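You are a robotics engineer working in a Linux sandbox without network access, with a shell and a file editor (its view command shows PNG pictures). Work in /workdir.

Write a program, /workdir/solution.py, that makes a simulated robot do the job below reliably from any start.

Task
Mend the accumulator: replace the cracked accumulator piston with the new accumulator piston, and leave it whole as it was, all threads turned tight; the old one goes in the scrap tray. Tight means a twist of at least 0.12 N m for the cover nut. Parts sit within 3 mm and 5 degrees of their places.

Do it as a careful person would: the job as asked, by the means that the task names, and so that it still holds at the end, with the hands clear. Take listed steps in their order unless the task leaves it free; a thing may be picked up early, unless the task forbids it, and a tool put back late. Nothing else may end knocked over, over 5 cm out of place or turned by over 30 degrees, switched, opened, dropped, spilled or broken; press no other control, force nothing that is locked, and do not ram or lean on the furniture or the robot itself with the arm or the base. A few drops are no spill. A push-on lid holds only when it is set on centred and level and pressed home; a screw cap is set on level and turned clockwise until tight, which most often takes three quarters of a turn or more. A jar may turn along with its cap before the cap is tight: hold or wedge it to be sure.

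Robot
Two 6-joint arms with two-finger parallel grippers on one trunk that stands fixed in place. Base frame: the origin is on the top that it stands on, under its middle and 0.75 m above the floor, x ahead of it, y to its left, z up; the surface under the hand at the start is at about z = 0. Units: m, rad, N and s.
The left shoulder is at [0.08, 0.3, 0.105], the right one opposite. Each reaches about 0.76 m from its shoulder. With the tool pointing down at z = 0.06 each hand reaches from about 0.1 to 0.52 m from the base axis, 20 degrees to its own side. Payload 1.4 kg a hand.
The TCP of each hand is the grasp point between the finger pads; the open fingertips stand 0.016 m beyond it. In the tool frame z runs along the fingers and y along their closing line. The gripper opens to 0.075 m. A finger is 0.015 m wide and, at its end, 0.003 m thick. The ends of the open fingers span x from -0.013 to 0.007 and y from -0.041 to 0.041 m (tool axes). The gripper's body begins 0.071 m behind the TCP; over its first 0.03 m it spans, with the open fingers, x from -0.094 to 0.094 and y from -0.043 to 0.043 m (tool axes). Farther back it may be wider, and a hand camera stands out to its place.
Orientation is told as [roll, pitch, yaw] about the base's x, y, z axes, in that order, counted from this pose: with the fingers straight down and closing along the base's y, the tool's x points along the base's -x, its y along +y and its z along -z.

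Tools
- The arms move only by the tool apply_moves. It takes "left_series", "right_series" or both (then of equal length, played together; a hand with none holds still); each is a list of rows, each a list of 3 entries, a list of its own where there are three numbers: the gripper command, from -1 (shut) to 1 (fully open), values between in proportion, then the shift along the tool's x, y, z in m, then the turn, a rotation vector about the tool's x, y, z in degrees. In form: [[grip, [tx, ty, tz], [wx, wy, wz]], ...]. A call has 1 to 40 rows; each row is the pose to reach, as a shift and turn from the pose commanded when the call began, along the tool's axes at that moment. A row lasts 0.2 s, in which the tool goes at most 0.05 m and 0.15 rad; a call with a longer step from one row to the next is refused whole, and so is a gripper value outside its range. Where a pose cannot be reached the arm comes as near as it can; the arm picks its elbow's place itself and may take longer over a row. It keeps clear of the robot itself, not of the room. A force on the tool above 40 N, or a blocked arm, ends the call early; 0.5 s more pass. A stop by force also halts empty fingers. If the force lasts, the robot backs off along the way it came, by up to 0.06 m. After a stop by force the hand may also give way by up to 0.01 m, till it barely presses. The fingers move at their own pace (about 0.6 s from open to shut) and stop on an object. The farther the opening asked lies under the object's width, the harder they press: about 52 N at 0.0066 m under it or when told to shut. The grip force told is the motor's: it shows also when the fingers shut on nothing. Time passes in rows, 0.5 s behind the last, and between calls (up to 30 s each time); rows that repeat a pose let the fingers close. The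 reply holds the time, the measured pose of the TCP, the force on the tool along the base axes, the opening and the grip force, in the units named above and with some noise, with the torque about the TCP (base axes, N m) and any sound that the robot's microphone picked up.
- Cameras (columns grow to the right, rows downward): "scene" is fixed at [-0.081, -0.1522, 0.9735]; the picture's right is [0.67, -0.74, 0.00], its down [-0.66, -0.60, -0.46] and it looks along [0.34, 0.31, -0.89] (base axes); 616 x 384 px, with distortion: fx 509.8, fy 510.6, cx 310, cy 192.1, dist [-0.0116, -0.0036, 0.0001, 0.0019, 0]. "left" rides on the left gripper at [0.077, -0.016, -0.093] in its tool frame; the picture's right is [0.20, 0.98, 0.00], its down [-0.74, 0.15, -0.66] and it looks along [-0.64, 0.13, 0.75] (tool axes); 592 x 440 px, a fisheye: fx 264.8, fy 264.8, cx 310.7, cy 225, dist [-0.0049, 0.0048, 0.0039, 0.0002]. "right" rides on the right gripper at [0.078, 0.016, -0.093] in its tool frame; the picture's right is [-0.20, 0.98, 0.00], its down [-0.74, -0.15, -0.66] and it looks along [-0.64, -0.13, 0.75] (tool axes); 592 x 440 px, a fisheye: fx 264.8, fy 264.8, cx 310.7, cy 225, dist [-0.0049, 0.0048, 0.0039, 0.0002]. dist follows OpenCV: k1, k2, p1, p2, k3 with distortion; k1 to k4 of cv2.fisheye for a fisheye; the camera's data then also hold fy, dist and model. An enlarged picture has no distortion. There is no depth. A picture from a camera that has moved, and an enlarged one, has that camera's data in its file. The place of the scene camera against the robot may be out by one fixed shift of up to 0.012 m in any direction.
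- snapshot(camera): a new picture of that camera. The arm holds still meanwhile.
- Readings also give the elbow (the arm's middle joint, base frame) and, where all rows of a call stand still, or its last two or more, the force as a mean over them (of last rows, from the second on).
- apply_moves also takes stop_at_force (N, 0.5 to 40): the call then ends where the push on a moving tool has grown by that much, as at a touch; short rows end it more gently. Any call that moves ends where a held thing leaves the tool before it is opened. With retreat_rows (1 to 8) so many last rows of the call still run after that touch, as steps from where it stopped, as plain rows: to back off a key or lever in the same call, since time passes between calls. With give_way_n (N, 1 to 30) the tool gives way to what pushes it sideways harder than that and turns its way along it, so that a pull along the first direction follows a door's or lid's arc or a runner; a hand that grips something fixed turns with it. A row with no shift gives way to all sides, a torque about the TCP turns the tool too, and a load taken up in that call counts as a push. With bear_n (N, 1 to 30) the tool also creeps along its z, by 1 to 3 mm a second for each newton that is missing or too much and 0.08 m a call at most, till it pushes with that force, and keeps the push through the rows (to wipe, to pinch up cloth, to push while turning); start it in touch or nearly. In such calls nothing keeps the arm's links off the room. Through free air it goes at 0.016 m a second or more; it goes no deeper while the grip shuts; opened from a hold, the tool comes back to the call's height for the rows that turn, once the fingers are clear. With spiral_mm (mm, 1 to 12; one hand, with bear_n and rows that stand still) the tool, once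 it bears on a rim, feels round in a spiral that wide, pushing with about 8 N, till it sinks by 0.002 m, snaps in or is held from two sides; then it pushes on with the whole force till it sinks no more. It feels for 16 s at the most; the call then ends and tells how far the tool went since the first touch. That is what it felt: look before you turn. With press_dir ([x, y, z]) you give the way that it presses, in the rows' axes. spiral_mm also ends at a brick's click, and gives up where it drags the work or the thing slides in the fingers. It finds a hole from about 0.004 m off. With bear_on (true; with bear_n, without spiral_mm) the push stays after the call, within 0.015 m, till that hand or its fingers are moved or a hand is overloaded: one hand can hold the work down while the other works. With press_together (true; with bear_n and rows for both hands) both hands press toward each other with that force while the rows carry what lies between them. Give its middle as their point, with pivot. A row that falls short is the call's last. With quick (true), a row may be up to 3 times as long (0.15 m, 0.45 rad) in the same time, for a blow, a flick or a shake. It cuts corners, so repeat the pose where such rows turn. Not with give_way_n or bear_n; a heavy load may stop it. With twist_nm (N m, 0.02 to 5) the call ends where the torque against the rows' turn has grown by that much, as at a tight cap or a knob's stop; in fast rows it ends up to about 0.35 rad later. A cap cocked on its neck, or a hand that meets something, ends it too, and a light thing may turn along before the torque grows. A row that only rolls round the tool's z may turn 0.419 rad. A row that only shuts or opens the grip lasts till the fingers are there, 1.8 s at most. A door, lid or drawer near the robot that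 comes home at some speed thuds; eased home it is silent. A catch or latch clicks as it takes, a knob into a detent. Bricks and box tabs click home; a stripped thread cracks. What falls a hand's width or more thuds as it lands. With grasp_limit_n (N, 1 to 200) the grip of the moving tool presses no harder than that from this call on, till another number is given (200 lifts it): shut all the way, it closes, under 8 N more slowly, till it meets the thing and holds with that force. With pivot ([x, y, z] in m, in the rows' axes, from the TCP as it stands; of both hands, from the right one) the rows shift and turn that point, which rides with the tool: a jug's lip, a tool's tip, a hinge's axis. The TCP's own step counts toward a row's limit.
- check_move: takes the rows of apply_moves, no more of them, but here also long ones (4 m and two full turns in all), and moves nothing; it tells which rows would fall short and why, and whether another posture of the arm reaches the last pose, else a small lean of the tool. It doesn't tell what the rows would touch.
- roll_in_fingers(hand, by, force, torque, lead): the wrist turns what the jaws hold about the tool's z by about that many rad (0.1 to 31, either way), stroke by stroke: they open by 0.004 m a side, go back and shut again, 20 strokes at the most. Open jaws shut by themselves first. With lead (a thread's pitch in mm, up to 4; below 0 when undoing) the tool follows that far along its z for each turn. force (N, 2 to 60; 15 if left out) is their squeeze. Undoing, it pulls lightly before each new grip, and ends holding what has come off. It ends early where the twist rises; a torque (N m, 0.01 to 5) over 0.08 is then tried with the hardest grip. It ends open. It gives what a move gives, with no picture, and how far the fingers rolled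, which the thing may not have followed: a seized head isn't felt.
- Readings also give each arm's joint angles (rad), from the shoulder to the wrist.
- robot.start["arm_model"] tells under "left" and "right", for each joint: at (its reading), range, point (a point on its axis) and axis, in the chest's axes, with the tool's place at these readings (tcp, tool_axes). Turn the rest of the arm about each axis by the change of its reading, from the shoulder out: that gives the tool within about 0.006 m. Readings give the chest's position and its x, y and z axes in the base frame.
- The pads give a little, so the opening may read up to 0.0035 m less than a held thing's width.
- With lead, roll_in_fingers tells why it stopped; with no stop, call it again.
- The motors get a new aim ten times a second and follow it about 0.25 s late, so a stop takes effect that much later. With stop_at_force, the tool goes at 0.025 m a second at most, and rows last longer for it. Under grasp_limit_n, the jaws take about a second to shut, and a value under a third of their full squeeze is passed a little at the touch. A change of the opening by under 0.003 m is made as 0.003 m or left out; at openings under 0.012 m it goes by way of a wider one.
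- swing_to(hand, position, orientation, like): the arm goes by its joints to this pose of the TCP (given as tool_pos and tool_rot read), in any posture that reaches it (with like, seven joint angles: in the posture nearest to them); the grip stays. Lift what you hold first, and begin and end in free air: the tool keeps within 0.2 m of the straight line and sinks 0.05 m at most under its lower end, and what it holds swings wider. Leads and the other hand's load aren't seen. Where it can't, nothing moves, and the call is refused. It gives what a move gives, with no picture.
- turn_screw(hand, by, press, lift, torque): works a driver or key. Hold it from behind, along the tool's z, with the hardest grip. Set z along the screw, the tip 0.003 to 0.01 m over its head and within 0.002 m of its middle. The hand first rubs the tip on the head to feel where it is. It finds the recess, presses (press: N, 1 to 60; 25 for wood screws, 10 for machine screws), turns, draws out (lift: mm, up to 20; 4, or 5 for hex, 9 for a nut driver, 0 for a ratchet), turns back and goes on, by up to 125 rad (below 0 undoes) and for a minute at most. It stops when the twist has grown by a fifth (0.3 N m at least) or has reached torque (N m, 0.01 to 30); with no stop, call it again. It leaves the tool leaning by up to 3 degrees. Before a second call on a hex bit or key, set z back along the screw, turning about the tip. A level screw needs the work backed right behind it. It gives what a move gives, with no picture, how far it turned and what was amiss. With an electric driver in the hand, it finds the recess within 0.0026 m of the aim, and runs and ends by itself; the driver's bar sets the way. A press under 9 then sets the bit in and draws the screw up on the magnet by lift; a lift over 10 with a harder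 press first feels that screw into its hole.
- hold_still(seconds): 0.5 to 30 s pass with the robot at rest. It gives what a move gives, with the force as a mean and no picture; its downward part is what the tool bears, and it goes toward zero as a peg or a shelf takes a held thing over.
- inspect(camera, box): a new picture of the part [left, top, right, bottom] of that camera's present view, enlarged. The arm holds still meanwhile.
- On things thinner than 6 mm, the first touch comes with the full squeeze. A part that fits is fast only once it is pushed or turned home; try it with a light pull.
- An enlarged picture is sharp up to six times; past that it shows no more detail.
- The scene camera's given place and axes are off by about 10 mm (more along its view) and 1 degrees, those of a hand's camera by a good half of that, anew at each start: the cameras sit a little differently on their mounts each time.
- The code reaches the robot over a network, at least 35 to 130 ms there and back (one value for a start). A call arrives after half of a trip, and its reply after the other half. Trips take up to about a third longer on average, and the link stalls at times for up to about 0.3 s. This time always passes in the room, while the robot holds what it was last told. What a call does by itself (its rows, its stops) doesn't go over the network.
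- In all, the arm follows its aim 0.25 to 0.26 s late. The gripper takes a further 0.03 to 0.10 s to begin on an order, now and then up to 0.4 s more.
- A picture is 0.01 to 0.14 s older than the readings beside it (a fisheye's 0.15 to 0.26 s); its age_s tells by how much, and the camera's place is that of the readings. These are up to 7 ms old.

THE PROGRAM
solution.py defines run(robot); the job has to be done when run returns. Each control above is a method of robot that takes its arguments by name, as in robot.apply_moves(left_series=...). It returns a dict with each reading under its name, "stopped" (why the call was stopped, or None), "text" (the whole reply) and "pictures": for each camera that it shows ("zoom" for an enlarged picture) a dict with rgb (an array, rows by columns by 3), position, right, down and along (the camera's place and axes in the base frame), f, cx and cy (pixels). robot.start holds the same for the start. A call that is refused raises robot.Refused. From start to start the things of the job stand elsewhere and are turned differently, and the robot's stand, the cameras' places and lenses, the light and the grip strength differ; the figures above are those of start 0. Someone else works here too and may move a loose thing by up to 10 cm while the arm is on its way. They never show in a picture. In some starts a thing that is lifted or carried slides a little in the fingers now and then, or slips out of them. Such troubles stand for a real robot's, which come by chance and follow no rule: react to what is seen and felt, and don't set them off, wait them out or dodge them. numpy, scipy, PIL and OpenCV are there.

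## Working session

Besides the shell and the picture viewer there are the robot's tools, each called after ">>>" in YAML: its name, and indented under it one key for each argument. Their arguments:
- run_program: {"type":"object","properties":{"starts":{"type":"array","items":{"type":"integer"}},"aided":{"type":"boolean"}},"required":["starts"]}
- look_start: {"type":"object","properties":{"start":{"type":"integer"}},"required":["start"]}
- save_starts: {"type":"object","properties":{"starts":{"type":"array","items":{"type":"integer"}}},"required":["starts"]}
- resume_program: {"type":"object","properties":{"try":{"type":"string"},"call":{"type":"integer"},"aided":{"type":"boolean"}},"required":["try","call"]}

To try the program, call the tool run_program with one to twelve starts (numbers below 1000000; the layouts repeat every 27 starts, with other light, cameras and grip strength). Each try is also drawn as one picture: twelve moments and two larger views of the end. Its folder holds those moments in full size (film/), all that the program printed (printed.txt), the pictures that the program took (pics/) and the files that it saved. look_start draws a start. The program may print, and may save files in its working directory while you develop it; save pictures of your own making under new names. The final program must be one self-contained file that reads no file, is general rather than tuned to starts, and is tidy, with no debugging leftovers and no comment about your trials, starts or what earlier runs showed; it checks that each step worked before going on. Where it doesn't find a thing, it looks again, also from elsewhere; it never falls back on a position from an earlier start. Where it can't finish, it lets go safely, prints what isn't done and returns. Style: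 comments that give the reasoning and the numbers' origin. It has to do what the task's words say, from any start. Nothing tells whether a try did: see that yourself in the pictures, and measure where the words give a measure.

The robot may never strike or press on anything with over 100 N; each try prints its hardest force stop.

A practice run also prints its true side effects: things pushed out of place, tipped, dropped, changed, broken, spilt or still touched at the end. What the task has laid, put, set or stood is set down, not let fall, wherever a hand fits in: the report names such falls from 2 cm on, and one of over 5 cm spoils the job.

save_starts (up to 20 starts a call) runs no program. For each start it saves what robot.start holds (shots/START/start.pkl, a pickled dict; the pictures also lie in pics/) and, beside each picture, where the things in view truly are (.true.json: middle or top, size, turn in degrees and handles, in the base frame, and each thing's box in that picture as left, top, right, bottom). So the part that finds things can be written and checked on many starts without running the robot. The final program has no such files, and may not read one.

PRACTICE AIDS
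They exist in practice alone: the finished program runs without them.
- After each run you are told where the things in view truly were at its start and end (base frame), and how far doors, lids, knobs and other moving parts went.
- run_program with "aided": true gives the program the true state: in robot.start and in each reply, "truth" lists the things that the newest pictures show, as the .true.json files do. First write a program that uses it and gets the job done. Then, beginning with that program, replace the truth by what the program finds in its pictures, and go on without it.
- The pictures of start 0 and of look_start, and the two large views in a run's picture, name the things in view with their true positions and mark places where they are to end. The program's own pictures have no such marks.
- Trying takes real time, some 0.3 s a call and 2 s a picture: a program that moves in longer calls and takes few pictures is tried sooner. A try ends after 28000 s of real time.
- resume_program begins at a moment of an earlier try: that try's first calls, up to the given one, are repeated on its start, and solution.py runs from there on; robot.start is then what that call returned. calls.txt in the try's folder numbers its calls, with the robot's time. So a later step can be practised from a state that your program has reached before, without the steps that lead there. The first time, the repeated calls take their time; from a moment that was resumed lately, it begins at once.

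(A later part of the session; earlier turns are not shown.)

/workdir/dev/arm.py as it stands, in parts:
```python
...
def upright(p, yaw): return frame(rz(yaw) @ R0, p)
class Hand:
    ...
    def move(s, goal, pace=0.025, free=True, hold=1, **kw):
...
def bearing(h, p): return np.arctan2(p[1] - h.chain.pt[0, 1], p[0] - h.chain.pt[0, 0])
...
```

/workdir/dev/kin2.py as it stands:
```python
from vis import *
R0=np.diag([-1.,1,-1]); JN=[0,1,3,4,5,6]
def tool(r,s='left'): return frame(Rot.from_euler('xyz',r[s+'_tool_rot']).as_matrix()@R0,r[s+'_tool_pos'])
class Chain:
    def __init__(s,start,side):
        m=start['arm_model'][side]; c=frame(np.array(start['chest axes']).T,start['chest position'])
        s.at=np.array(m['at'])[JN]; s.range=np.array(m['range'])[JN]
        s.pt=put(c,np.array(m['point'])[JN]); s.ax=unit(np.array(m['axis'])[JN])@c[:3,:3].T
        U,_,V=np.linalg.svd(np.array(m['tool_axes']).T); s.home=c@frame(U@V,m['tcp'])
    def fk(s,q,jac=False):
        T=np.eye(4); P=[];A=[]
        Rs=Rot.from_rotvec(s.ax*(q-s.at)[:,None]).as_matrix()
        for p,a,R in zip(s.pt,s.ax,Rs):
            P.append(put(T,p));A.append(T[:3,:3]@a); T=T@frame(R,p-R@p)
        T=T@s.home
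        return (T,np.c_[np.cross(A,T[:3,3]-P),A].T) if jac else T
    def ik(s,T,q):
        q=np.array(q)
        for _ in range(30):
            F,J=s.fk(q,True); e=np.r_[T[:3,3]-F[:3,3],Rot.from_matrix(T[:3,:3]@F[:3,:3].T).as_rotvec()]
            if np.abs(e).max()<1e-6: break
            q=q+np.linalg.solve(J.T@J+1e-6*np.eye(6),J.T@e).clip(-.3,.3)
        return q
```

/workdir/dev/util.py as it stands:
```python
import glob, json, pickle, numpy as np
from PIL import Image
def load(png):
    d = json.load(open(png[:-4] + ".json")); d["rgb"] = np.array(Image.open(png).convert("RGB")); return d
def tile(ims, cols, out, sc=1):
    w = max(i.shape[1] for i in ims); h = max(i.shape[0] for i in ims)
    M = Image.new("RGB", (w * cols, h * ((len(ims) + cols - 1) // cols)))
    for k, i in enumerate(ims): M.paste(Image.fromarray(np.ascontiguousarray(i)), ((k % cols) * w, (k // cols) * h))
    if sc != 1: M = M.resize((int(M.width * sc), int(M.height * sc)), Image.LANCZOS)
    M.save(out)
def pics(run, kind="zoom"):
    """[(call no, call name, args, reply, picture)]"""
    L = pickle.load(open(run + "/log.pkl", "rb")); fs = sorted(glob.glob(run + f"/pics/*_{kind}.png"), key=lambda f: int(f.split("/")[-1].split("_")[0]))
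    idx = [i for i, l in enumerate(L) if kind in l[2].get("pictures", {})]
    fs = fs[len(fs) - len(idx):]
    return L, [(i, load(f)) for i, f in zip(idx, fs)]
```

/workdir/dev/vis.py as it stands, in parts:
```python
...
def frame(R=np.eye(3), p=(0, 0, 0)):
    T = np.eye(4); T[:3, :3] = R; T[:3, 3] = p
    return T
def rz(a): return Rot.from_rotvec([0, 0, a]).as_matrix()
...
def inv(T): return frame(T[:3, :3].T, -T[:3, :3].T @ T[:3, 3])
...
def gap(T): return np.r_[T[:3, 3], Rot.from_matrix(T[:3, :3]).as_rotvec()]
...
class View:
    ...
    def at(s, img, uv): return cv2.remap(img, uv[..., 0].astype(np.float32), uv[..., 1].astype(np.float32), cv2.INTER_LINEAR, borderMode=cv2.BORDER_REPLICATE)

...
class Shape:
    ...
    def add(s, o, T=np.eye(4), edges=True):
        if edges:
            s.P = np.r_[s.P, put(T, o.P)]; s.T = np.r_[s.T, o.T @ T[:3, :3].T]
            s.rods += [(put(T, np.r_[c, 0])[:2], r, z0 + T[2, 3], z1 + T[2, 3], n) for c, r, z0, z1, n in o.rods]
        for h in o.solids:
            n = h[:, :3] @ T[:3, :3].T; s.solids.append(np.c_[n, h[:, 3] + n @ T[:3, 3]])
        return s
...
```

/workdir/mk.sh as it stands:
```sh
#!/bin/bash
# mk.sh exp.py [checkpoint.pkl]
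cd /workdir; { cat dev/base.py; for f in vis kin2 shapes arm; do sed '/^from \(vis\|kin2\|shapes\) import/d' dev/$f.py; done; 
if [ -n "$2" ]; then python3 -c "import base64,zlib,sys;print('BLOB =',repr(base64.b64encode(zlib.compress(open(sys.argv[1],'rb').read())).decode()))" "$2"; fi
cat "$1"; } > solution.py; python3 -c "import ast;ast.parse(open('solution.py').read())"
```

```bash
cd /workdir; grep -v "^  File\|^    [a-z~ ]*[~^(]" runs/014_start6/printed.txt | cut -c1-200 | head -60; python3 - <<'E'
import pickle
L=pickle.load(open('runs/014_start6/log.pkl','rb'))
for i in range(len(L)-14,len(L)):
    r=L[i][2]
    if 'left_tool_pos' in r: print(i,r['time'],r['left_tool_pos'],r['left_tool_rot'],r['left_joint angles'],r['left_contact_force'],r['stopped'])
E
```

```text
6  t 457.5 p [235.4  81.3  78.9] rot [  0.3   0.3 -29.8] F [0.7 0.2 2.3] Mz -0.05 w 0.0557 0.0 
12 above t 467.4 p [249.1 211.3  44.1] rot [  0.   -0.2 -29.9] F [ 0.7 -0.1 -3.9] Mz -0.07 w 0.0373 52.6 
13 set t 469.4 p [249.2 209.7  25.1] rot [ -0.1   0.1 -29.9] F [-0.6 -0.1  4.4] Mz -0.11 w 0.0373 52.8 
15 open t 470.4 p [249.6 209.   23.7] rot [ -0.1   0.1 -29.7] F [-0.1  1.9  3.4] Mz -0.02 w 0.0563 0.0 
      true accumulator cover [0.261, 0.211, 0.015] -90.0 0 [0.0, 0.03]
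SPRING
   spot q 0.81 [235.1, 79.9, 46.2, 0.1, -0.4, -0.0]
   spot q 0.72 [235.6, 79.8, 46.1, 0.0, -0.6, -0.0]
35 shut t 488.3 p [234.1  81.7  72.7] rot [ -0.2   1.  -51.2] F [-1.5  2.1  0.2] Mz 0.04 w 0.0235 11.3 
   spot q 0.77 [237.6, 79.2, 42.3, 0.7, -0.3, 0.0]
   held [-4.6, 1.3, 30.3, -0.5, -1.0, -51.2]
      true narrow spring [0.235, 0.08, 0.061] -90.0 0 [0.046, 0.076]
37 up t 491.5 p [233.8  82.3 115. ] rot [  0.2   0.6 -51.9] F [-0.1  0.9 -2.9] Mz 0.1 w 0.0235 11.3 
   held q 0.79 [-4.8, 1.2, 31.0, -0.5, -0.3, -51.2]
      true narrow spring [0.235, 0.08, 0.103] -90.0 0 [0.088, 0.118]
      true cracked accumulator piston [0.235, 0.08, 0.05] -90.0 0 [0.028, 0.072]
41 above t 495.8 p [348.7 119.9  42. ] rot [ -0.1   0.3 -31.8] F [ 1.5 -0.6  2.2] Mz -0.05 w 0.0235 11.3 
42 set t 497.5 p [351.  122.1  27.5] rot [  0.3   0.3 -31.7] F [-1.8 -0.5  5.6] Mz 0.02 w 0.0235 11.1 
44 open t 498.6 p [352.  121.4  24.6] rot [  0.4  -0.2 -31.7] F [0.  0.4 2.3] Mz 0.11 w 0.0454 0.2 
      true narrow spring [0.351, 0.123, 0.015] -70.0 0 [0.0, 0.03]
OLD
   spot q 0.75 [235.3, 79.6, 25.6, 0.1, 0.3, -0.0]
   spot q 0.74 [236.0, 79.7, 24.5, 0.2, 0.0, -0.0]
65 shut t 515.9 p [235.5  78.3  67.9] rot [  0.1  -0.2 -51.7] F [ 3.4 -2.3  0.1] Mz -0.05 w 0.0147 52.9 
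   spot q 0.70 [235.3, 79.6, 24.7, 0.4, -0.0, -0.0]
   held [1.2, 0.6, 43.2, -0.3, 0.4, -51.7]
      true cracked accumulator piston [0.235, 0.08, 0.05] -90.0 1 [0.028, 0.073]
67 up t 517.9 p [236.2  80.   79.6] rot [ -0.   -0.1 -51.2] F [-0.4 -1.7 -4.2] Mz 0.03 w 0.0147 53.3 
   held q 0.80 [2.9, 0.1, 41.6, -0.5, 0.7, -51.7]
      true narrow spring [0.351, 0.123, 0.015] -70.0 0 [0.0, 0.03]
      true cracked accumulator piston [0.235, 0.081, 0.061] -90.0 0 [0.039, 0.083]
69 up t 520.0 p [233.5  81.9  94.5] rot [  0.1   0.3 -51.6] F [-0.1  0.1 -3.6] Mz 0.02 w 0.0147 53.0 
   held q 0.84 [3.0, 0.1, 41.3, -0.5, 0.7, -51.7]
      true narrow spring [0.351, 0.123, 0.015] -70.0 0 [0.0, 0.03]
      true cracked accumulator piston [0.232, 0.084, 0.076] -90.0 1 [0.054, 0.099]
71 up t 523.0 p [233.9  81.9 123.1] rot [  0.    0.7 -51.5] F [-4.4  4.4 -4.2] Mz -0.04 w 0.0147 53.1 
   held q 0.86 [3.0, -0.0, 41.2, -0.3, 0.6, -51.7]
      true wide spring [0.235, 0.08, 0.029] -90.0 0 [0.018, 0.04]
      true narrow spring [0.351, 0.123, 0.015] -70.0 0 [0.0, 0.03]
      true cracked accumulator piston [0.232, 0.083, 0.105] -90.0 1 [0.083, 0.128]
76 above t 528.5 p [214.8 -81.6  61.9] rot [ -0.1   0.4 -67.7] F [-3.  5. -2.] Mz 0.03 w 0.0147 53.6 
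77 set t 530.2 p [219.  -85.1  46.5] rot [  0.   -0.7 -67.8] F [-0.7 -1.2  1.9] Mz 0.08 w 0.0147 53.0 
79 open t 531.2 p [219.1 -84.7  45.2] rot [  0.   -0.6 -67.7] F [ 0.2 -3.4  1.7] Mz 0.0 w 0.0397 0.0 
      true cracked accumulator piston [0.217, -0.084, 0.026] -106.0 0 [0.004, 0.048]
solution.py:203: RuntimeWarning: Mean of empty slice.
  x[:3] = T[:3, :3].T @ np.r_[d / view.f * put(T, P)[:, 2].mean(), 0]
numpy/_core/_methods.py:144: RuntimeWarning: invalid value encountered in scalar divide
  ret = ret.dtype.type(ret / rcount)
numpy/linalg/_linalg.py:2431: RuntimeWarning: invalid value encountered in det
  r = _umath_linalg.det(a, signature=signature)
Traceback (most recent call last):
numpy.linalg.LinAlgError: SVD did not converge
Traceback (most recent call last):
73 524.0 [0.2358, 0.0851, 0.1244] [-0.044, 0.03, -0.927] [0.869, 0.218, 0.0, 1.593, 1.363, 1.529, -0.058] [3.5, -4.8, 1.0] None
74 526.2 [0.2364, -0.118, 0.1151] [-0.037, -0.164, -1.213] [1.161, 0.859, 0.0, 0.623, 1.499, 1.525, -0.052] [-4.6, 9.4, -4.7] None
75 527.5 [0.2226, -0.0753, 0.0548] [-0.035, 0.033, -1.209] [1.155, 0.798, 0.0, 0.997, 1.382, 1.538, -0.056] [4.5, -10.3, 0.2] None
76 528.5 [0.2199, -0.0757, 0.059] [-0.047, 0.034, -1.211] [1.155, 0.798, 0.0, 0.981, 1.4, 1.525, -0.056] [-3.0, 5.0, -2.0] None
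77 530.2 [0.2241, -0.079, 0.0434] [-0.044, 0.014, -1.213] [1.152, 0.798, 0.0, 1.04, 1.321, 1.529, -0.061] [-0.7, -1.2, 1.9] None
79 531.2 [0.2242, -0.0786, 0.0421] [-0.044, 0.016, -1.211] [1.15, 0.798, 0.0, 1.045, 1.318, 1.527, -0.061] [0.2, -3.4, 1.7] None
81 532.9 [0.2208, -0.0767, 0.0768] [-0.047, 0.026, -1.215] [1.155, 0.799, 0.0, 0.906, 1.464, 1.525, -0.059] [-3.8, 9.0, -3.8] None
83 534.3 [0.2441, -0.1217, 0.121] [-0.028, -0.187, -1.208] [1.15, 0.887, 0.0, 0.545, 1.525, 1.532, -0.056] [-4.3, 10.1, -4.1] None
84 535.5 [0.2542, -0.1361, 0.016] [-0.045, -0.077, -1.182] [1.138, 1.079, 0.0, 0.618, 1.37, 1.522, -0.044] [3.5, -8.1, 3.8] stopped in row 4 (left hand): the force on the tool passed its limit at 40 N (the readings are from after the stop); the commanded pose is now the measured one
```

View /workdir/runs/014_start6/film.png

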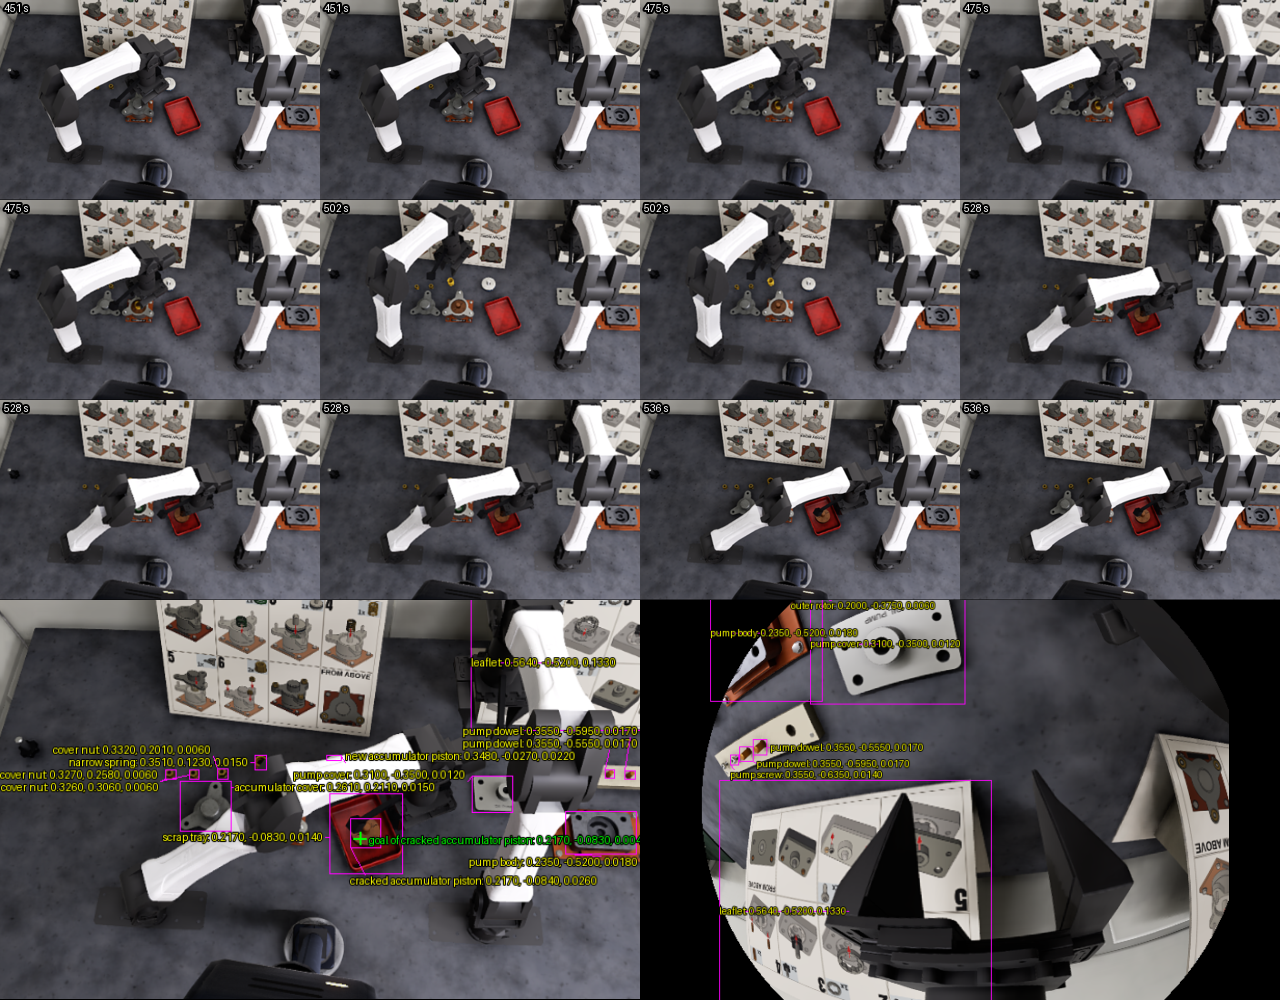

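```bash
cd /workdir && cat > dev/m4.py <<'E'
import sys; sys.path.insert(0,'dev')
from util import *
import cv2
L,P=pics('runs/014_start6')
print([i for i,p in P])
D=dict(P)
sel=[i for i,p in P if 26<=i<=47]+[72,78]
ims=[cv2.resize(D[i]['rgb'][250:520,170:440],None,fx=1.5,fy=1.5,interpolation=cv2.INTER_CUBIC) for i in sel]
print(sel)
tile(ims,4,'v/a.png')
import pickle
s=pickle.load(open('shots/6/start.pkl','rb')); print(s['arm_model']['left']['range'],s['arm_model']['right']['range'])
E
python3 dev/m4.py
```

```text
[0, 4, 6, 14, 16, 18, 21, 27, 28, 32, 33, 36, 38, 43, 45, 47, 50, 56, 57, 61, 62, 66, 68, 70, 72, 78, 80, 82, 85]
[27, 28, 32, 33, 36, 38, 43, 45, 47, 72, 78]
[[-2.58309, 3.01942], [-1.53589, 2.05949], [0.0, 0.0], [0.03491, 3.05433], [-1.53589, 1.53589], [0.03491, 3.10669], [-2.05949, 2.05949]] [[-2.58309, 3.01942], [-1.53589, 2.05949], [0.0, 0.0], [0.03491, 3.05433], [-1.53589, 1.53589], [0.03491, 3.10669], [-2.05949, 2.05949]]
```

View /workdir/v/a.png

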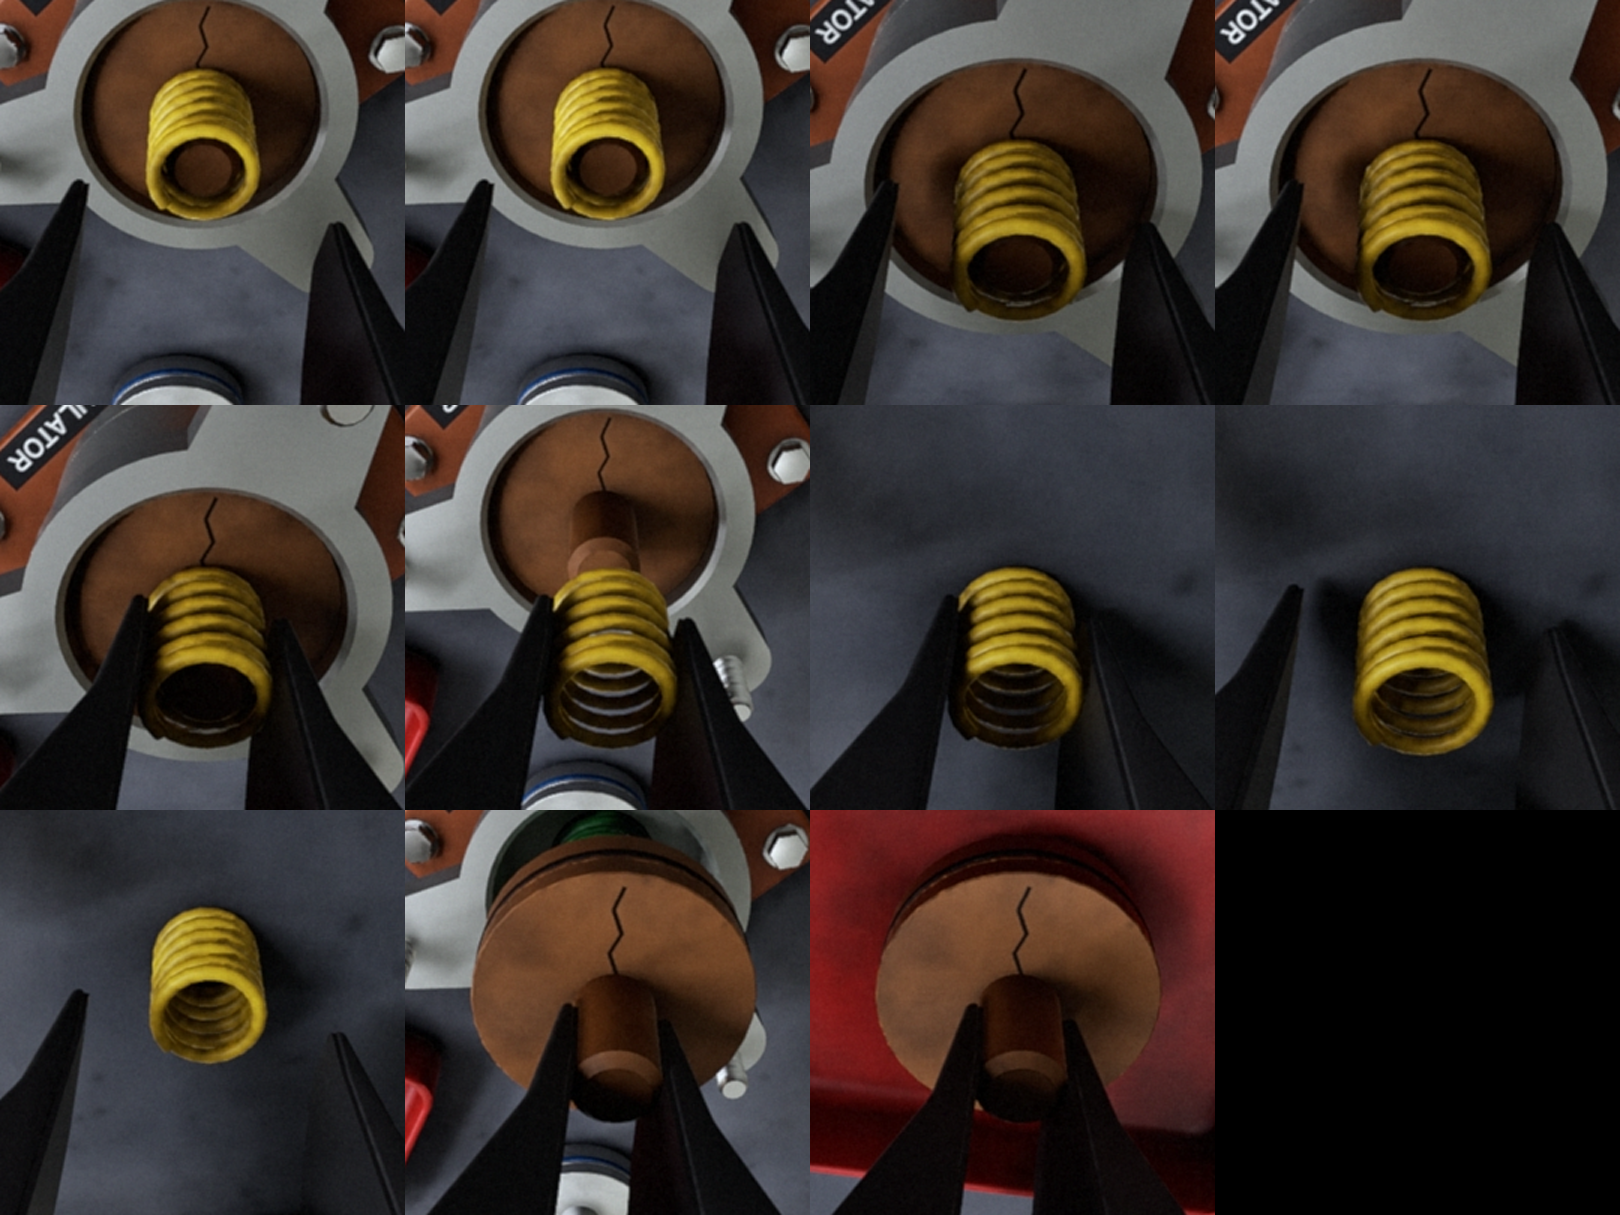

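```bash
cd /workdir && cat > dev/k3.py <<'E'
import sys; sys.path.insert(0,'dev')
from kin2 import *
import pickle, json, glob
np.set_printoptions(precision=3, suppress=True, linewidth=200)
s=pickle.load(open('shots/6/start.pkl','rb')); C={k:Chain(s,k) for k in('left','right')}
print(C['left'].pt,C['left'].ax,C['left'].at,C['left'].home)
def solve(c,T,q,dq=np.zeros(6),m=0.025):
    lo,hi=c.range[:,0]+m,c.range[:,1]-m; w=np.array([1,1,1,.01,.01,.01]); q=np.clip(q,lo,hi)
    for _ in range(60):
        F,J=c.fk(q+dq,True); e=np.r_[T[:3,3]-F[:3,3],Rot.from_matrix(T[:3,:3]@F[:3,:3].T).as_rotvec()]*w; J=J*w[:,None]
        fixed=np.zeros(6,bool); d=np.zeros(6)
        for _ in range(3):
            K=J[:,~fixed]; d[~fixed]=np.linalg.solve(K.T@K+1e-6*np.eye(K.shape[1]),K.T@(e-J[:,fixed]@d[fixed]))
            out=(q+d>hi+1e-9)|(q+d<lo-1e-9)
            if not out.any(): break
            d=np.where(out,np.clip(q+d,lo,hi)-q,d); fixed|=out
        d*=min(1,0.25/max(np.abs(d).max(),1e-9)); q=np.clip(q+d,lo,hi)
        if np.abs(d).max()<1e-5: break
    F=c.fk(q+dq); return q,np.linalg.norm(F[:3,3]-T[:3,3]),np.arccos(min(1,-F[2,2]))
c=C['left']
for roll in (0,60,90,110):
    print('roll',roll)
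    for z in (0.0185,0.045,0.08,0.1,0.125,0.16):
        print('  z',z,[ (r,round(float(np.degrees(o[2]))),round(o[1]*1000)) if o[1]>0.002 else (r,round(float(np.degrees(o[2])))) for r in (0.34,0.36,0.38,0.40,0.42,0.44,0.47,0.5,0.55,0.6) for o in [solve(c,frame(rz(np.radians(roll))@R0,[0.06+r,0.3,z]),c.at.copy())]])
E
python3 dev/k3.py
```

```text
[[0.06  0.3   0.064]
 [0.08  0.3   0.105]
 [0.192 0.299 0.344]
 [0.444 0.297 0.355]
 [0.483 0.297 0.28 ]
 [0.443 0.296 0.246]] [[ 0.     0.    -1.   ]
 [ 0.008  1.     0.   ]
 [ 0.008  1.     0.   ]
 [ 0.008  1.     0.   ]
 [ 1.    -0.008 -0.014]
 [ 0.014  0.012  1.   ]] [0.008 0.439 1.329 1.388 1.559 0.015] [[-1.    -0.007 -0.014  0.397]
 [-0.007  1.    -0.012  0.295]
 [ 0.014 -0.012 -1.     0.115]
 [ 0.     0.     0.     1.   ]]
roll 0
  z 0.0185 [(0.34, 0), (0.36, 0), (0.38, 0), (0.4, 0), (0.42, 0), (0.44, 0), (0.47, 1), (0.5, 8), (0.55, 18, 8), (0.6, 82, 156)]
  z 0.045 [(0.34, 0), (0.36, 0), (0.38, 0), (0.4, 0), (0.42, 0), (0.44, 0), (0.47, 4), (0.5, 10), (0.55, 20, 3), (0.6, 45, 103)]
  z 0.08 [(0.34, 0), (0.36, 0), (0.38, 0), (0.4, 0), (0.42, 0), (0.44, 2), (0.47, 7, 3), (0.5, 18, 19), (0.55, 21, 15), (0.6, 30, 42)]
  z 0.1 [(0.34, 0), (0.36, 0), (0.38, 0), (0.4, 0), (0.42, 2), (0.44, 5), (0.47, 16, 32), (0.5, 20, 21), (0.55, 25, 9), (0.6, 42, 134)]
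  z 0.125 [(0.34, 0), (0.36, 0), (0.38, 0), (0.4, 3), (0.42, 5), (0.44, 8), (0.47, 20, 33), (0.5, 19), (0.55, 26, 9), (0.6, 39, 127)]
  z 0.16 [(0.34, 2), (0.36, 4), (0.38, 6), (0.4, 8), (0.42, 11), (0.44, 23, 52), (0.47, 26, 34), (0.5, 23, 3), (0.55, 29, 11), (0.6, 38, 67)]
roll 60
  z 0.0185 [(0.34, 0), (0.36, 0), (0.38, 0), (0.4, 0), (0.42, 0), (0.44, 0), (0.47, 0), (0.5, 3), (0.55, 11, 7), (0.6, 24, 8)]
  z 0.045 [(0.34, 0), (0.36, 0), (0.38, 0), (0.4, 0), (0.42, 0), (0.44, 0), (0.47, 0), (0.5, 5), (0.55, 15, 5), (0.6, 22, 19)]
  z 0.08 [(0.34, 0), (0.36, 0), (0.38, 0), (0.4, 0), (0.42, 0), (0.44, 0), (0.47, 4), (0.5, 13, 6), (0.55, 19, 6), (0.6, 20, 42)]
  z 0.1 [(0.34, 0), (0.36, 0), (0.38, 0), (0.4, 0), (0.42, 0), (0.44, 2), (0.47, 6), (0.5, 16, 7), (0.55, 21, 6), (0.6, 21, 41)]
  z 0.125 [(0.34, 0), (0.36, 0), (0.38, 0), (0.4, 0), (0.42, 3), (0.44, 5), (0.47, 9), (0.5, 19, 7), (0.55, 23, 7), (0.6, 23, 46)]
  z 0.16 [(0.34, 1), (0.36, 2), (0.38, 4), (0.4, 6), (0.42, 8), (0.44, 10), (0.47, 23, 26), (0.5, 23, 7), (0.55, 27, 7), (0.6, 22, 166)]
roll 90
  z 0.0185 [(0.34, 0), (0.36, 0), (0.38, 0), (0.4, 0), (0.42, 0), (0.44, 0), (0.47, 0), (0.5, 0), (0.55, 12, 5), (0.6, 22, 11)]
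  z 0.045 [(0.34, 0), (0.36, 0), (0.38, 0), (0.4, 0), (0.42, 0), (0.44, 0), (0.47, 0), (0.5, 1), (0.55, 15, 5), (0.6, 20, 10)]
  z 0.08 [(0.34, 0), (0.36, 0), (0.38, 0), (0.4, 0), (0.42, 0), (0.44, 0), (0.47, 0), (0.5, 5), (0.55, 19, 5), (0.6, 21, 10)]
  z 0.1 [(0.34, 0), (0.36, 0), (0.38, 0), (0.4, 0), (0.42, 0), (0.44, 0), (0.47, 3), (0.5, 7), (0.55, 21, 5), (0.6, 23, 10)]
  z 0.125 [(0.34, 0), (0.36, 0), (0.38, 0), (0.4, 0), (0.42, 0), (0.44, 2), (0.47, 6), (0.5, 19, 8), (0.55, 23, 5), (0.6, 25, 11)]
  z 0.16 [(0.34, 0), (0.36, 1), (0.38, 2), (0.4, 4), (0.42, 5), (0.44, 7), (0.47, 11), (0.5, 24, 8), (0.55, 27, 6), (0.6, 28, 14)]
roll 110
  z 0.0185 [(0.34, 0), (0.36, 0), (0.38, 0), (0.4, 0), (0.42, 0), (0.44, 0), (0.47, 0), (0.5, 0), (0.55, 5), (0.6, 20, 10)]
  z 0.045 [(0.34, 0), (0.36, 0), (0.38, 0), (0.4, 0), (0.42, 0), (0.44, 0), (0.47, 0), (0.5, 0), (0.55, 8, 2), (0.6, 17, 8)]
  z 0.08 [(0.34, 0), (0.36, 0), (0.38, 0), (0.4, 0), (0.42, 0), (0.44, 0), (0.47, 0), (0.5, 2), (0.55, 17, 3), (0.6, 19, 9)]
  z 0.1 [(0.34, 0), (0.36, 0), (0.38, 0), (0.4, 0), (0.42, 0), (0.44, 0), (0.47, 1), (0.5, 5), (0.55, 18, 3), (0.6, 21, 10)]
  z 0.125 [(0.34, 0), (0.36, 0), (0.38, 0), (0.4, 0), (0.42, 0), (0.44, 1), (0.47, 4), (0.5, 8), (0.55, 25, 3), (0.6, 23, 10)]
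  z 0.16 [(0.34, 0), (0.36, 0), (0.38, 1), (0.4, 2), (0.42, 4), (0.44, 6), (0.47, 9), (0.5, 24, 10), (0.55, 28, 3), (0.6, 27, 11)]
```

```bash
cd /workdir && cat > dev/e11.py <<'E'
import re
def chk(h, poses):
    rows = []
    for T in poses:
        d = gap(inv(h.cmd) @ T); rows.append([0.0, d[:3].tolist(), np.degrees(d[3:]).tolist()])
    return h.robot.check_move(**{h.side + "_series": rows})
def main(robot):
    h = Hand(robot, "left")
    h.move(upright([0.30, 0.2, 0.14], -0.4))
    p = np.array([0.158, 0.226, 0.078]); b = bearing(h, p)
    r = chk(h, [upright(p + [0, 0, .04], b)] + [upright(p, b + a) for a in np.radians(np.r_[0:111:10, 110:-111:-10])])
    print({k: v for k, v in r.items()})
    r = chk(h, [upright([0.3, 0.2, 0.1], -0.4)]); print(r)
    import time
    def ok(p, a):
        p = np.array(p); b = bearing(h, p)
        t = chk(h, [upright([0.3, 0.2, 0.12], b + a), upright(p, b + a)])["text"]
        return "." if "short" not in t or "no row" in t.lower() else ("B" if "body" in t else "x")
    for z in (0.0185, 0.078):
        print("z", z)
        for r in (0.10, 0.123, 0.14, 0.16, 0.18, 0.2):
            print("  r", r, "".join(ok([0.06 + r * 0.8, 0.3 - r * 0.6, z], a) for a in np.radians([-100, -75, -50, -25, 0, 25, 50, 75, 100])))
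    for p in ([0.136, -0.017, 0.078], [0.158, -0.016, 0.078], [0.09, -0.07, 0.043], [0.103, -0.141, 0.047], [0.087, 0.147, 0.043], [0.114, -0.047, 0.043], [0.125, -0.01, 0.043], [0.106, 0.099, 0.043]):
        print(p, "".join(ok(p, a) for a in np.radians([-100, -75, -50, -25, 0, 25, 50, 75, 100])))
E
./mk.sh dev/e11.py
```

```text
(no output)
```

>>> run_program:
  starts: [6]
  aided: true

```text
start 6: the program ran to its end; ended at 9 s after 183 calls; force stops 0; side effects: none; picture: runs/015_start6/film.png
truly, at the start (base frame, m): new accumulator piston middle [0.348, -0.027, 0.022], turned -148.0 degrees; accumulator cover middle [0.248, 0.08, 0.067], turned -90.0 degrees; cover nut middle [0.288, 0.08, 0.065], turned -90.0 degrees; cover nut middle [0.208, 0.126, 0.065], turned -90.0 degrees; cover nut middle [0.209, 0.034, 0.065], turned -90.0 degrees; scrap tray top [0.217, -0.083, 0.004], turned -157.0 degrees; pump cover middle [0.31, -0.35, 0.012], turned -90.0 degrees; leaflet middle [0.542, 0.11, 0.133], turned -95.0 degrees; outer rotor middle [0.2, -0.375, 0.006], turned -90.0 degrees; leaflet middle [0.564, -0.52, 0.133], turned -90.0 degrees; pump dowel middle [0.355, -0.555, 0.017], turned -90.0 degrees; pump body middle [0.235, -0.52, 0.018], turned -90.0 degrees; scrap tray middle [0.217, -0.083, 0.014], turned -157.0 degrees; pump dowel middle [0.355, -0.595, 0.017], turned -90.0 degrees; inner rotor middle [0.365, 0.6, 0.028], turned -92.0 degrees; pump screw middle [0.355, -0.635, 0.014], turned -90.0 degrees
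truly, at the end (base frame, m): new accumulator piston middle [0.348, -0.027, 0.022], turned -148.0 degrees; accumulator cover middle [0.248, 0.08, 0.067], turned -90.0 degrees; cover nut middle [0.288, 0.08, 0.065], turned -90.0 degrees; cover nut middle [0.208, 0.126, 0.065], turned -90.0 degrees; cover nut middle [0.209, 0.034, 0.065], turned -90.0 degrees; scrap tray top [0.217, -0.083, 0.004], turned -157.0 degrees; pump cover middle [0.31, -0.35, 0.012], turned -90.0 degrees; outer rotor middle [0.2, -0.375, 0.006], turned -90.0 degrees; leaflet middle [0.542, 0.11, 0.133], turned -95.0 degrees; leaflet middle [0.564, -0.52, 0.133], turned -90.0 degrees; pump dowel middle [0.355, -0.555, 0.017], turned -90.0 degrees; pump body middle [0.235, -0.52, 0.018], turned -90.0 degrees; scrap tray middle [0.217, -0.083, 0.014], turned -157.0 degrees; pump dowel middle [0.355, -0.595, 0.017], turned -90.0 degrees; pump screw middle [0.355, -0.635, 0.014], turned -90.0 degrees; pump screw middle [0.355, -0.675, 0.014], turned -90.0 degrees
4, 0.03], 'yaw': -90.0, 'tilt': 0, 'foot_top_z': [0.052, 0.082]}, {'name': 'cover nut', 'centre': [0.288, 0.08, 0.065], 'size': [0.019, 0.019, 0.011], 'yaw': -90.0, 'tilt': 0, 'foot_top_z': [0.059, 0.07]}, {'name': 'cover nut', 'centre': [0.208, 0.126, 0.065], 'size': [0.019, 0.019, 0.011], 'yaw': -90.0, 'tilt': 0, 'foot_top_z': [0.059, 0.07]}, {'name': 'cover nut', 'centre': [0.209, 0.034, 0.065], 'size': [0.019, 0.019, 0.011], 'yaw': -90.0, 'tilt': 0, 'foot_top_z': [0.059, 0.07]}, {'name': 'scrap tray', 'top': [0.217, -0.083, 0.004], 'size': [0.12, 0.09], 'yaw': -157.0}, {'name': 'pump cover', 'centre': [0.31, -0.35, 0.012], 'size': [0.11, 0.072, 0.024], 'yaw': -90.0, 'tilt': 0, 'foot_top_z': [0.0, 0.024]}, {'name': 'outer rotor', 'centre':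 [0.2, -0.375, 0.006], 'size': [0.056, 0.056, 0.012], 'yaw': -90.0, 'tilt': 0, 'foot_top_z': [0.0, 0.012]}, {'name': 'leaflet', 'centre': [0.542, 0.11, 0.133], 'size': [0.42, 0.193, 0.265], 'yaw': -95.0, 'tilt': 0, 'foot_top_z': [0.0, 0.265]}, {'name': 'leaflet', 'centre': [0.564, -0.52, 0.133], 'size': [0.42, 0.193, 0.265], 'yaw': -90.0, 'tilt': 0, 'foot_top_z': [0.0, 0.265]}, {'name': 'pump dowel', 'centre': [0.355, -0.555, 0.017], 'size': [0.01, 0.01, 0.026], 'yaw': -90.0, 'tilt': 0, 'foot_top_z': [0.004, 0.03]}, {'name': 'pump body', 'centre': [0.235, -0.52, 0.018], 'size': [0.11, 0.072, 0.024], 'yaw': -90.0, 'tilt': 0, 'foot_top_z': [0.006, 0.03]}, {'name': 'scrap tray', 'centre': [0.217, -0.083, 0.014], 'size': [0.13, 0.1, 0.028], 'yaw': -157.0, 'tilt': 0, 'foot_top_z': [0.0, 0.028]}, {'name': 'pump dowel', 'centre': [0.355, -0.595, 0.017], 'size': [0.01, 0.01, 0.026], 'yaw': -90.0, 'tilt': 0, 'foot_top_z': [0.004, 0.03]}, {'name': 'pump screw', 'centre': [0.355, -0.635, 0.014], 'size': [0.011, 0.011, 0.02], 'yaw': -90.0, 'tilt': 0, 'foot_top_z': [0.004, 0.024]}, {'name': 'pump screw', 'centre': [0.355, -0.675, 0.014], 'size': [0.011, 0.011, 0.02], 'yaw': -90.0, 'tilt': 0, 'foot_top_z': [0.004, 0.024]}], 'pictures': {}}
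z 0.0185
  r 0.1 BBBBBBBBB
  r 0.123 BB.BB..BB
  r 0.14 B..BB....
  r 0.16 ....B....
  r 0.18 .........
  r 0.2 .........
z 0.078
  r 0.1 BBBBB.BBB
  r 0.123 B..BB....
  r 0.14 .........
  r 0.16 .........
  r 0.18 .........
  r 0.2 .........
[0.136, -0.017, 0.078] x........
[0.158, -0.016, 0.078] x........
[0.09, -0.07, 0.043] xx.......
[0.103, -0.141, 0.047] xxxxxx...
[0.087, 0.147, 0.043] xx..B...B
[0.114, -0.047, 0.043] xx.......
[0.125, -0.01, 0.043] xx.......
[0.106, 0.099, 0.043] xx.......
```

```bash
cd /workdir; python3 - <<'E'
import pickle
L=pickle.load(open('runs/015_start6/log.pkl','rb'))
seen=set()
for l in L:
    if l[0]=='check_move':
        t=l[2]['text']; k=''.join(c for c in t if not c.isdigit())[:90]
        if k not in seen: seen.add(k); print(list(l[2].keys()),repr(t[:900]),'\n')
E
```

```text
['stopped', 'text', 'left hand would fall short', 'truth', 'pictures'] "left hand would fall short: row 2, 12, 13, 14, 15, 25, 26, 27, 28, 29, 30, 31, 32, 33, 34, 35, 36 (row 2: the arm would meet the robot's body; short by 0.005 m and 0.0 rad; no clear posture reaches the last pose from here; it does with the tool turned by [0.227, 0.14, 0.0] rad about the base axes)" 

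['stopped', 'text', 'every row is in reach', 'truth', 'pictures'] 'every row is in reach' 

['stopped', 'text', 'left hand would fall short', 'truth', 'pictures'] "left hand would fall short: row 2 (row 2: the arm would meet the robot's body; short by 0.053 m and 0.0 rad; no clear posture reaches the last pose from here)" 

['stopped', 'text', 'left hand would fall short', 'truth', 'pictures'] 'left hand would fall short: row 1, 2 (row 1: joint 6 at its end (1 is at the shoulder); short by 0.004 m and 0.471 rad; another posture of the arm reaches the last pose)' 

['stopped', 'text', 'left hand would fall short', 'truth', 'pictures'] 'left hand would fall short: row 1 (row 1: joint 6 at its end (1 is at the shoulder); short by 0.002 m and 0.175 rad; another posture of the arm reaches the last pose)' 

['stopped', 'text', 'left hand would fall short', 'truth', 'pictures'] 'left hand would fall short: row 2 (row 2: the arm would meet the other arm; short by 0.01 m and 0.0 rad; no clear posture reaches the last pose from here; it does with the tool turned by [-0.175, -0.192, 0.0] rad about the base axes)' 
```

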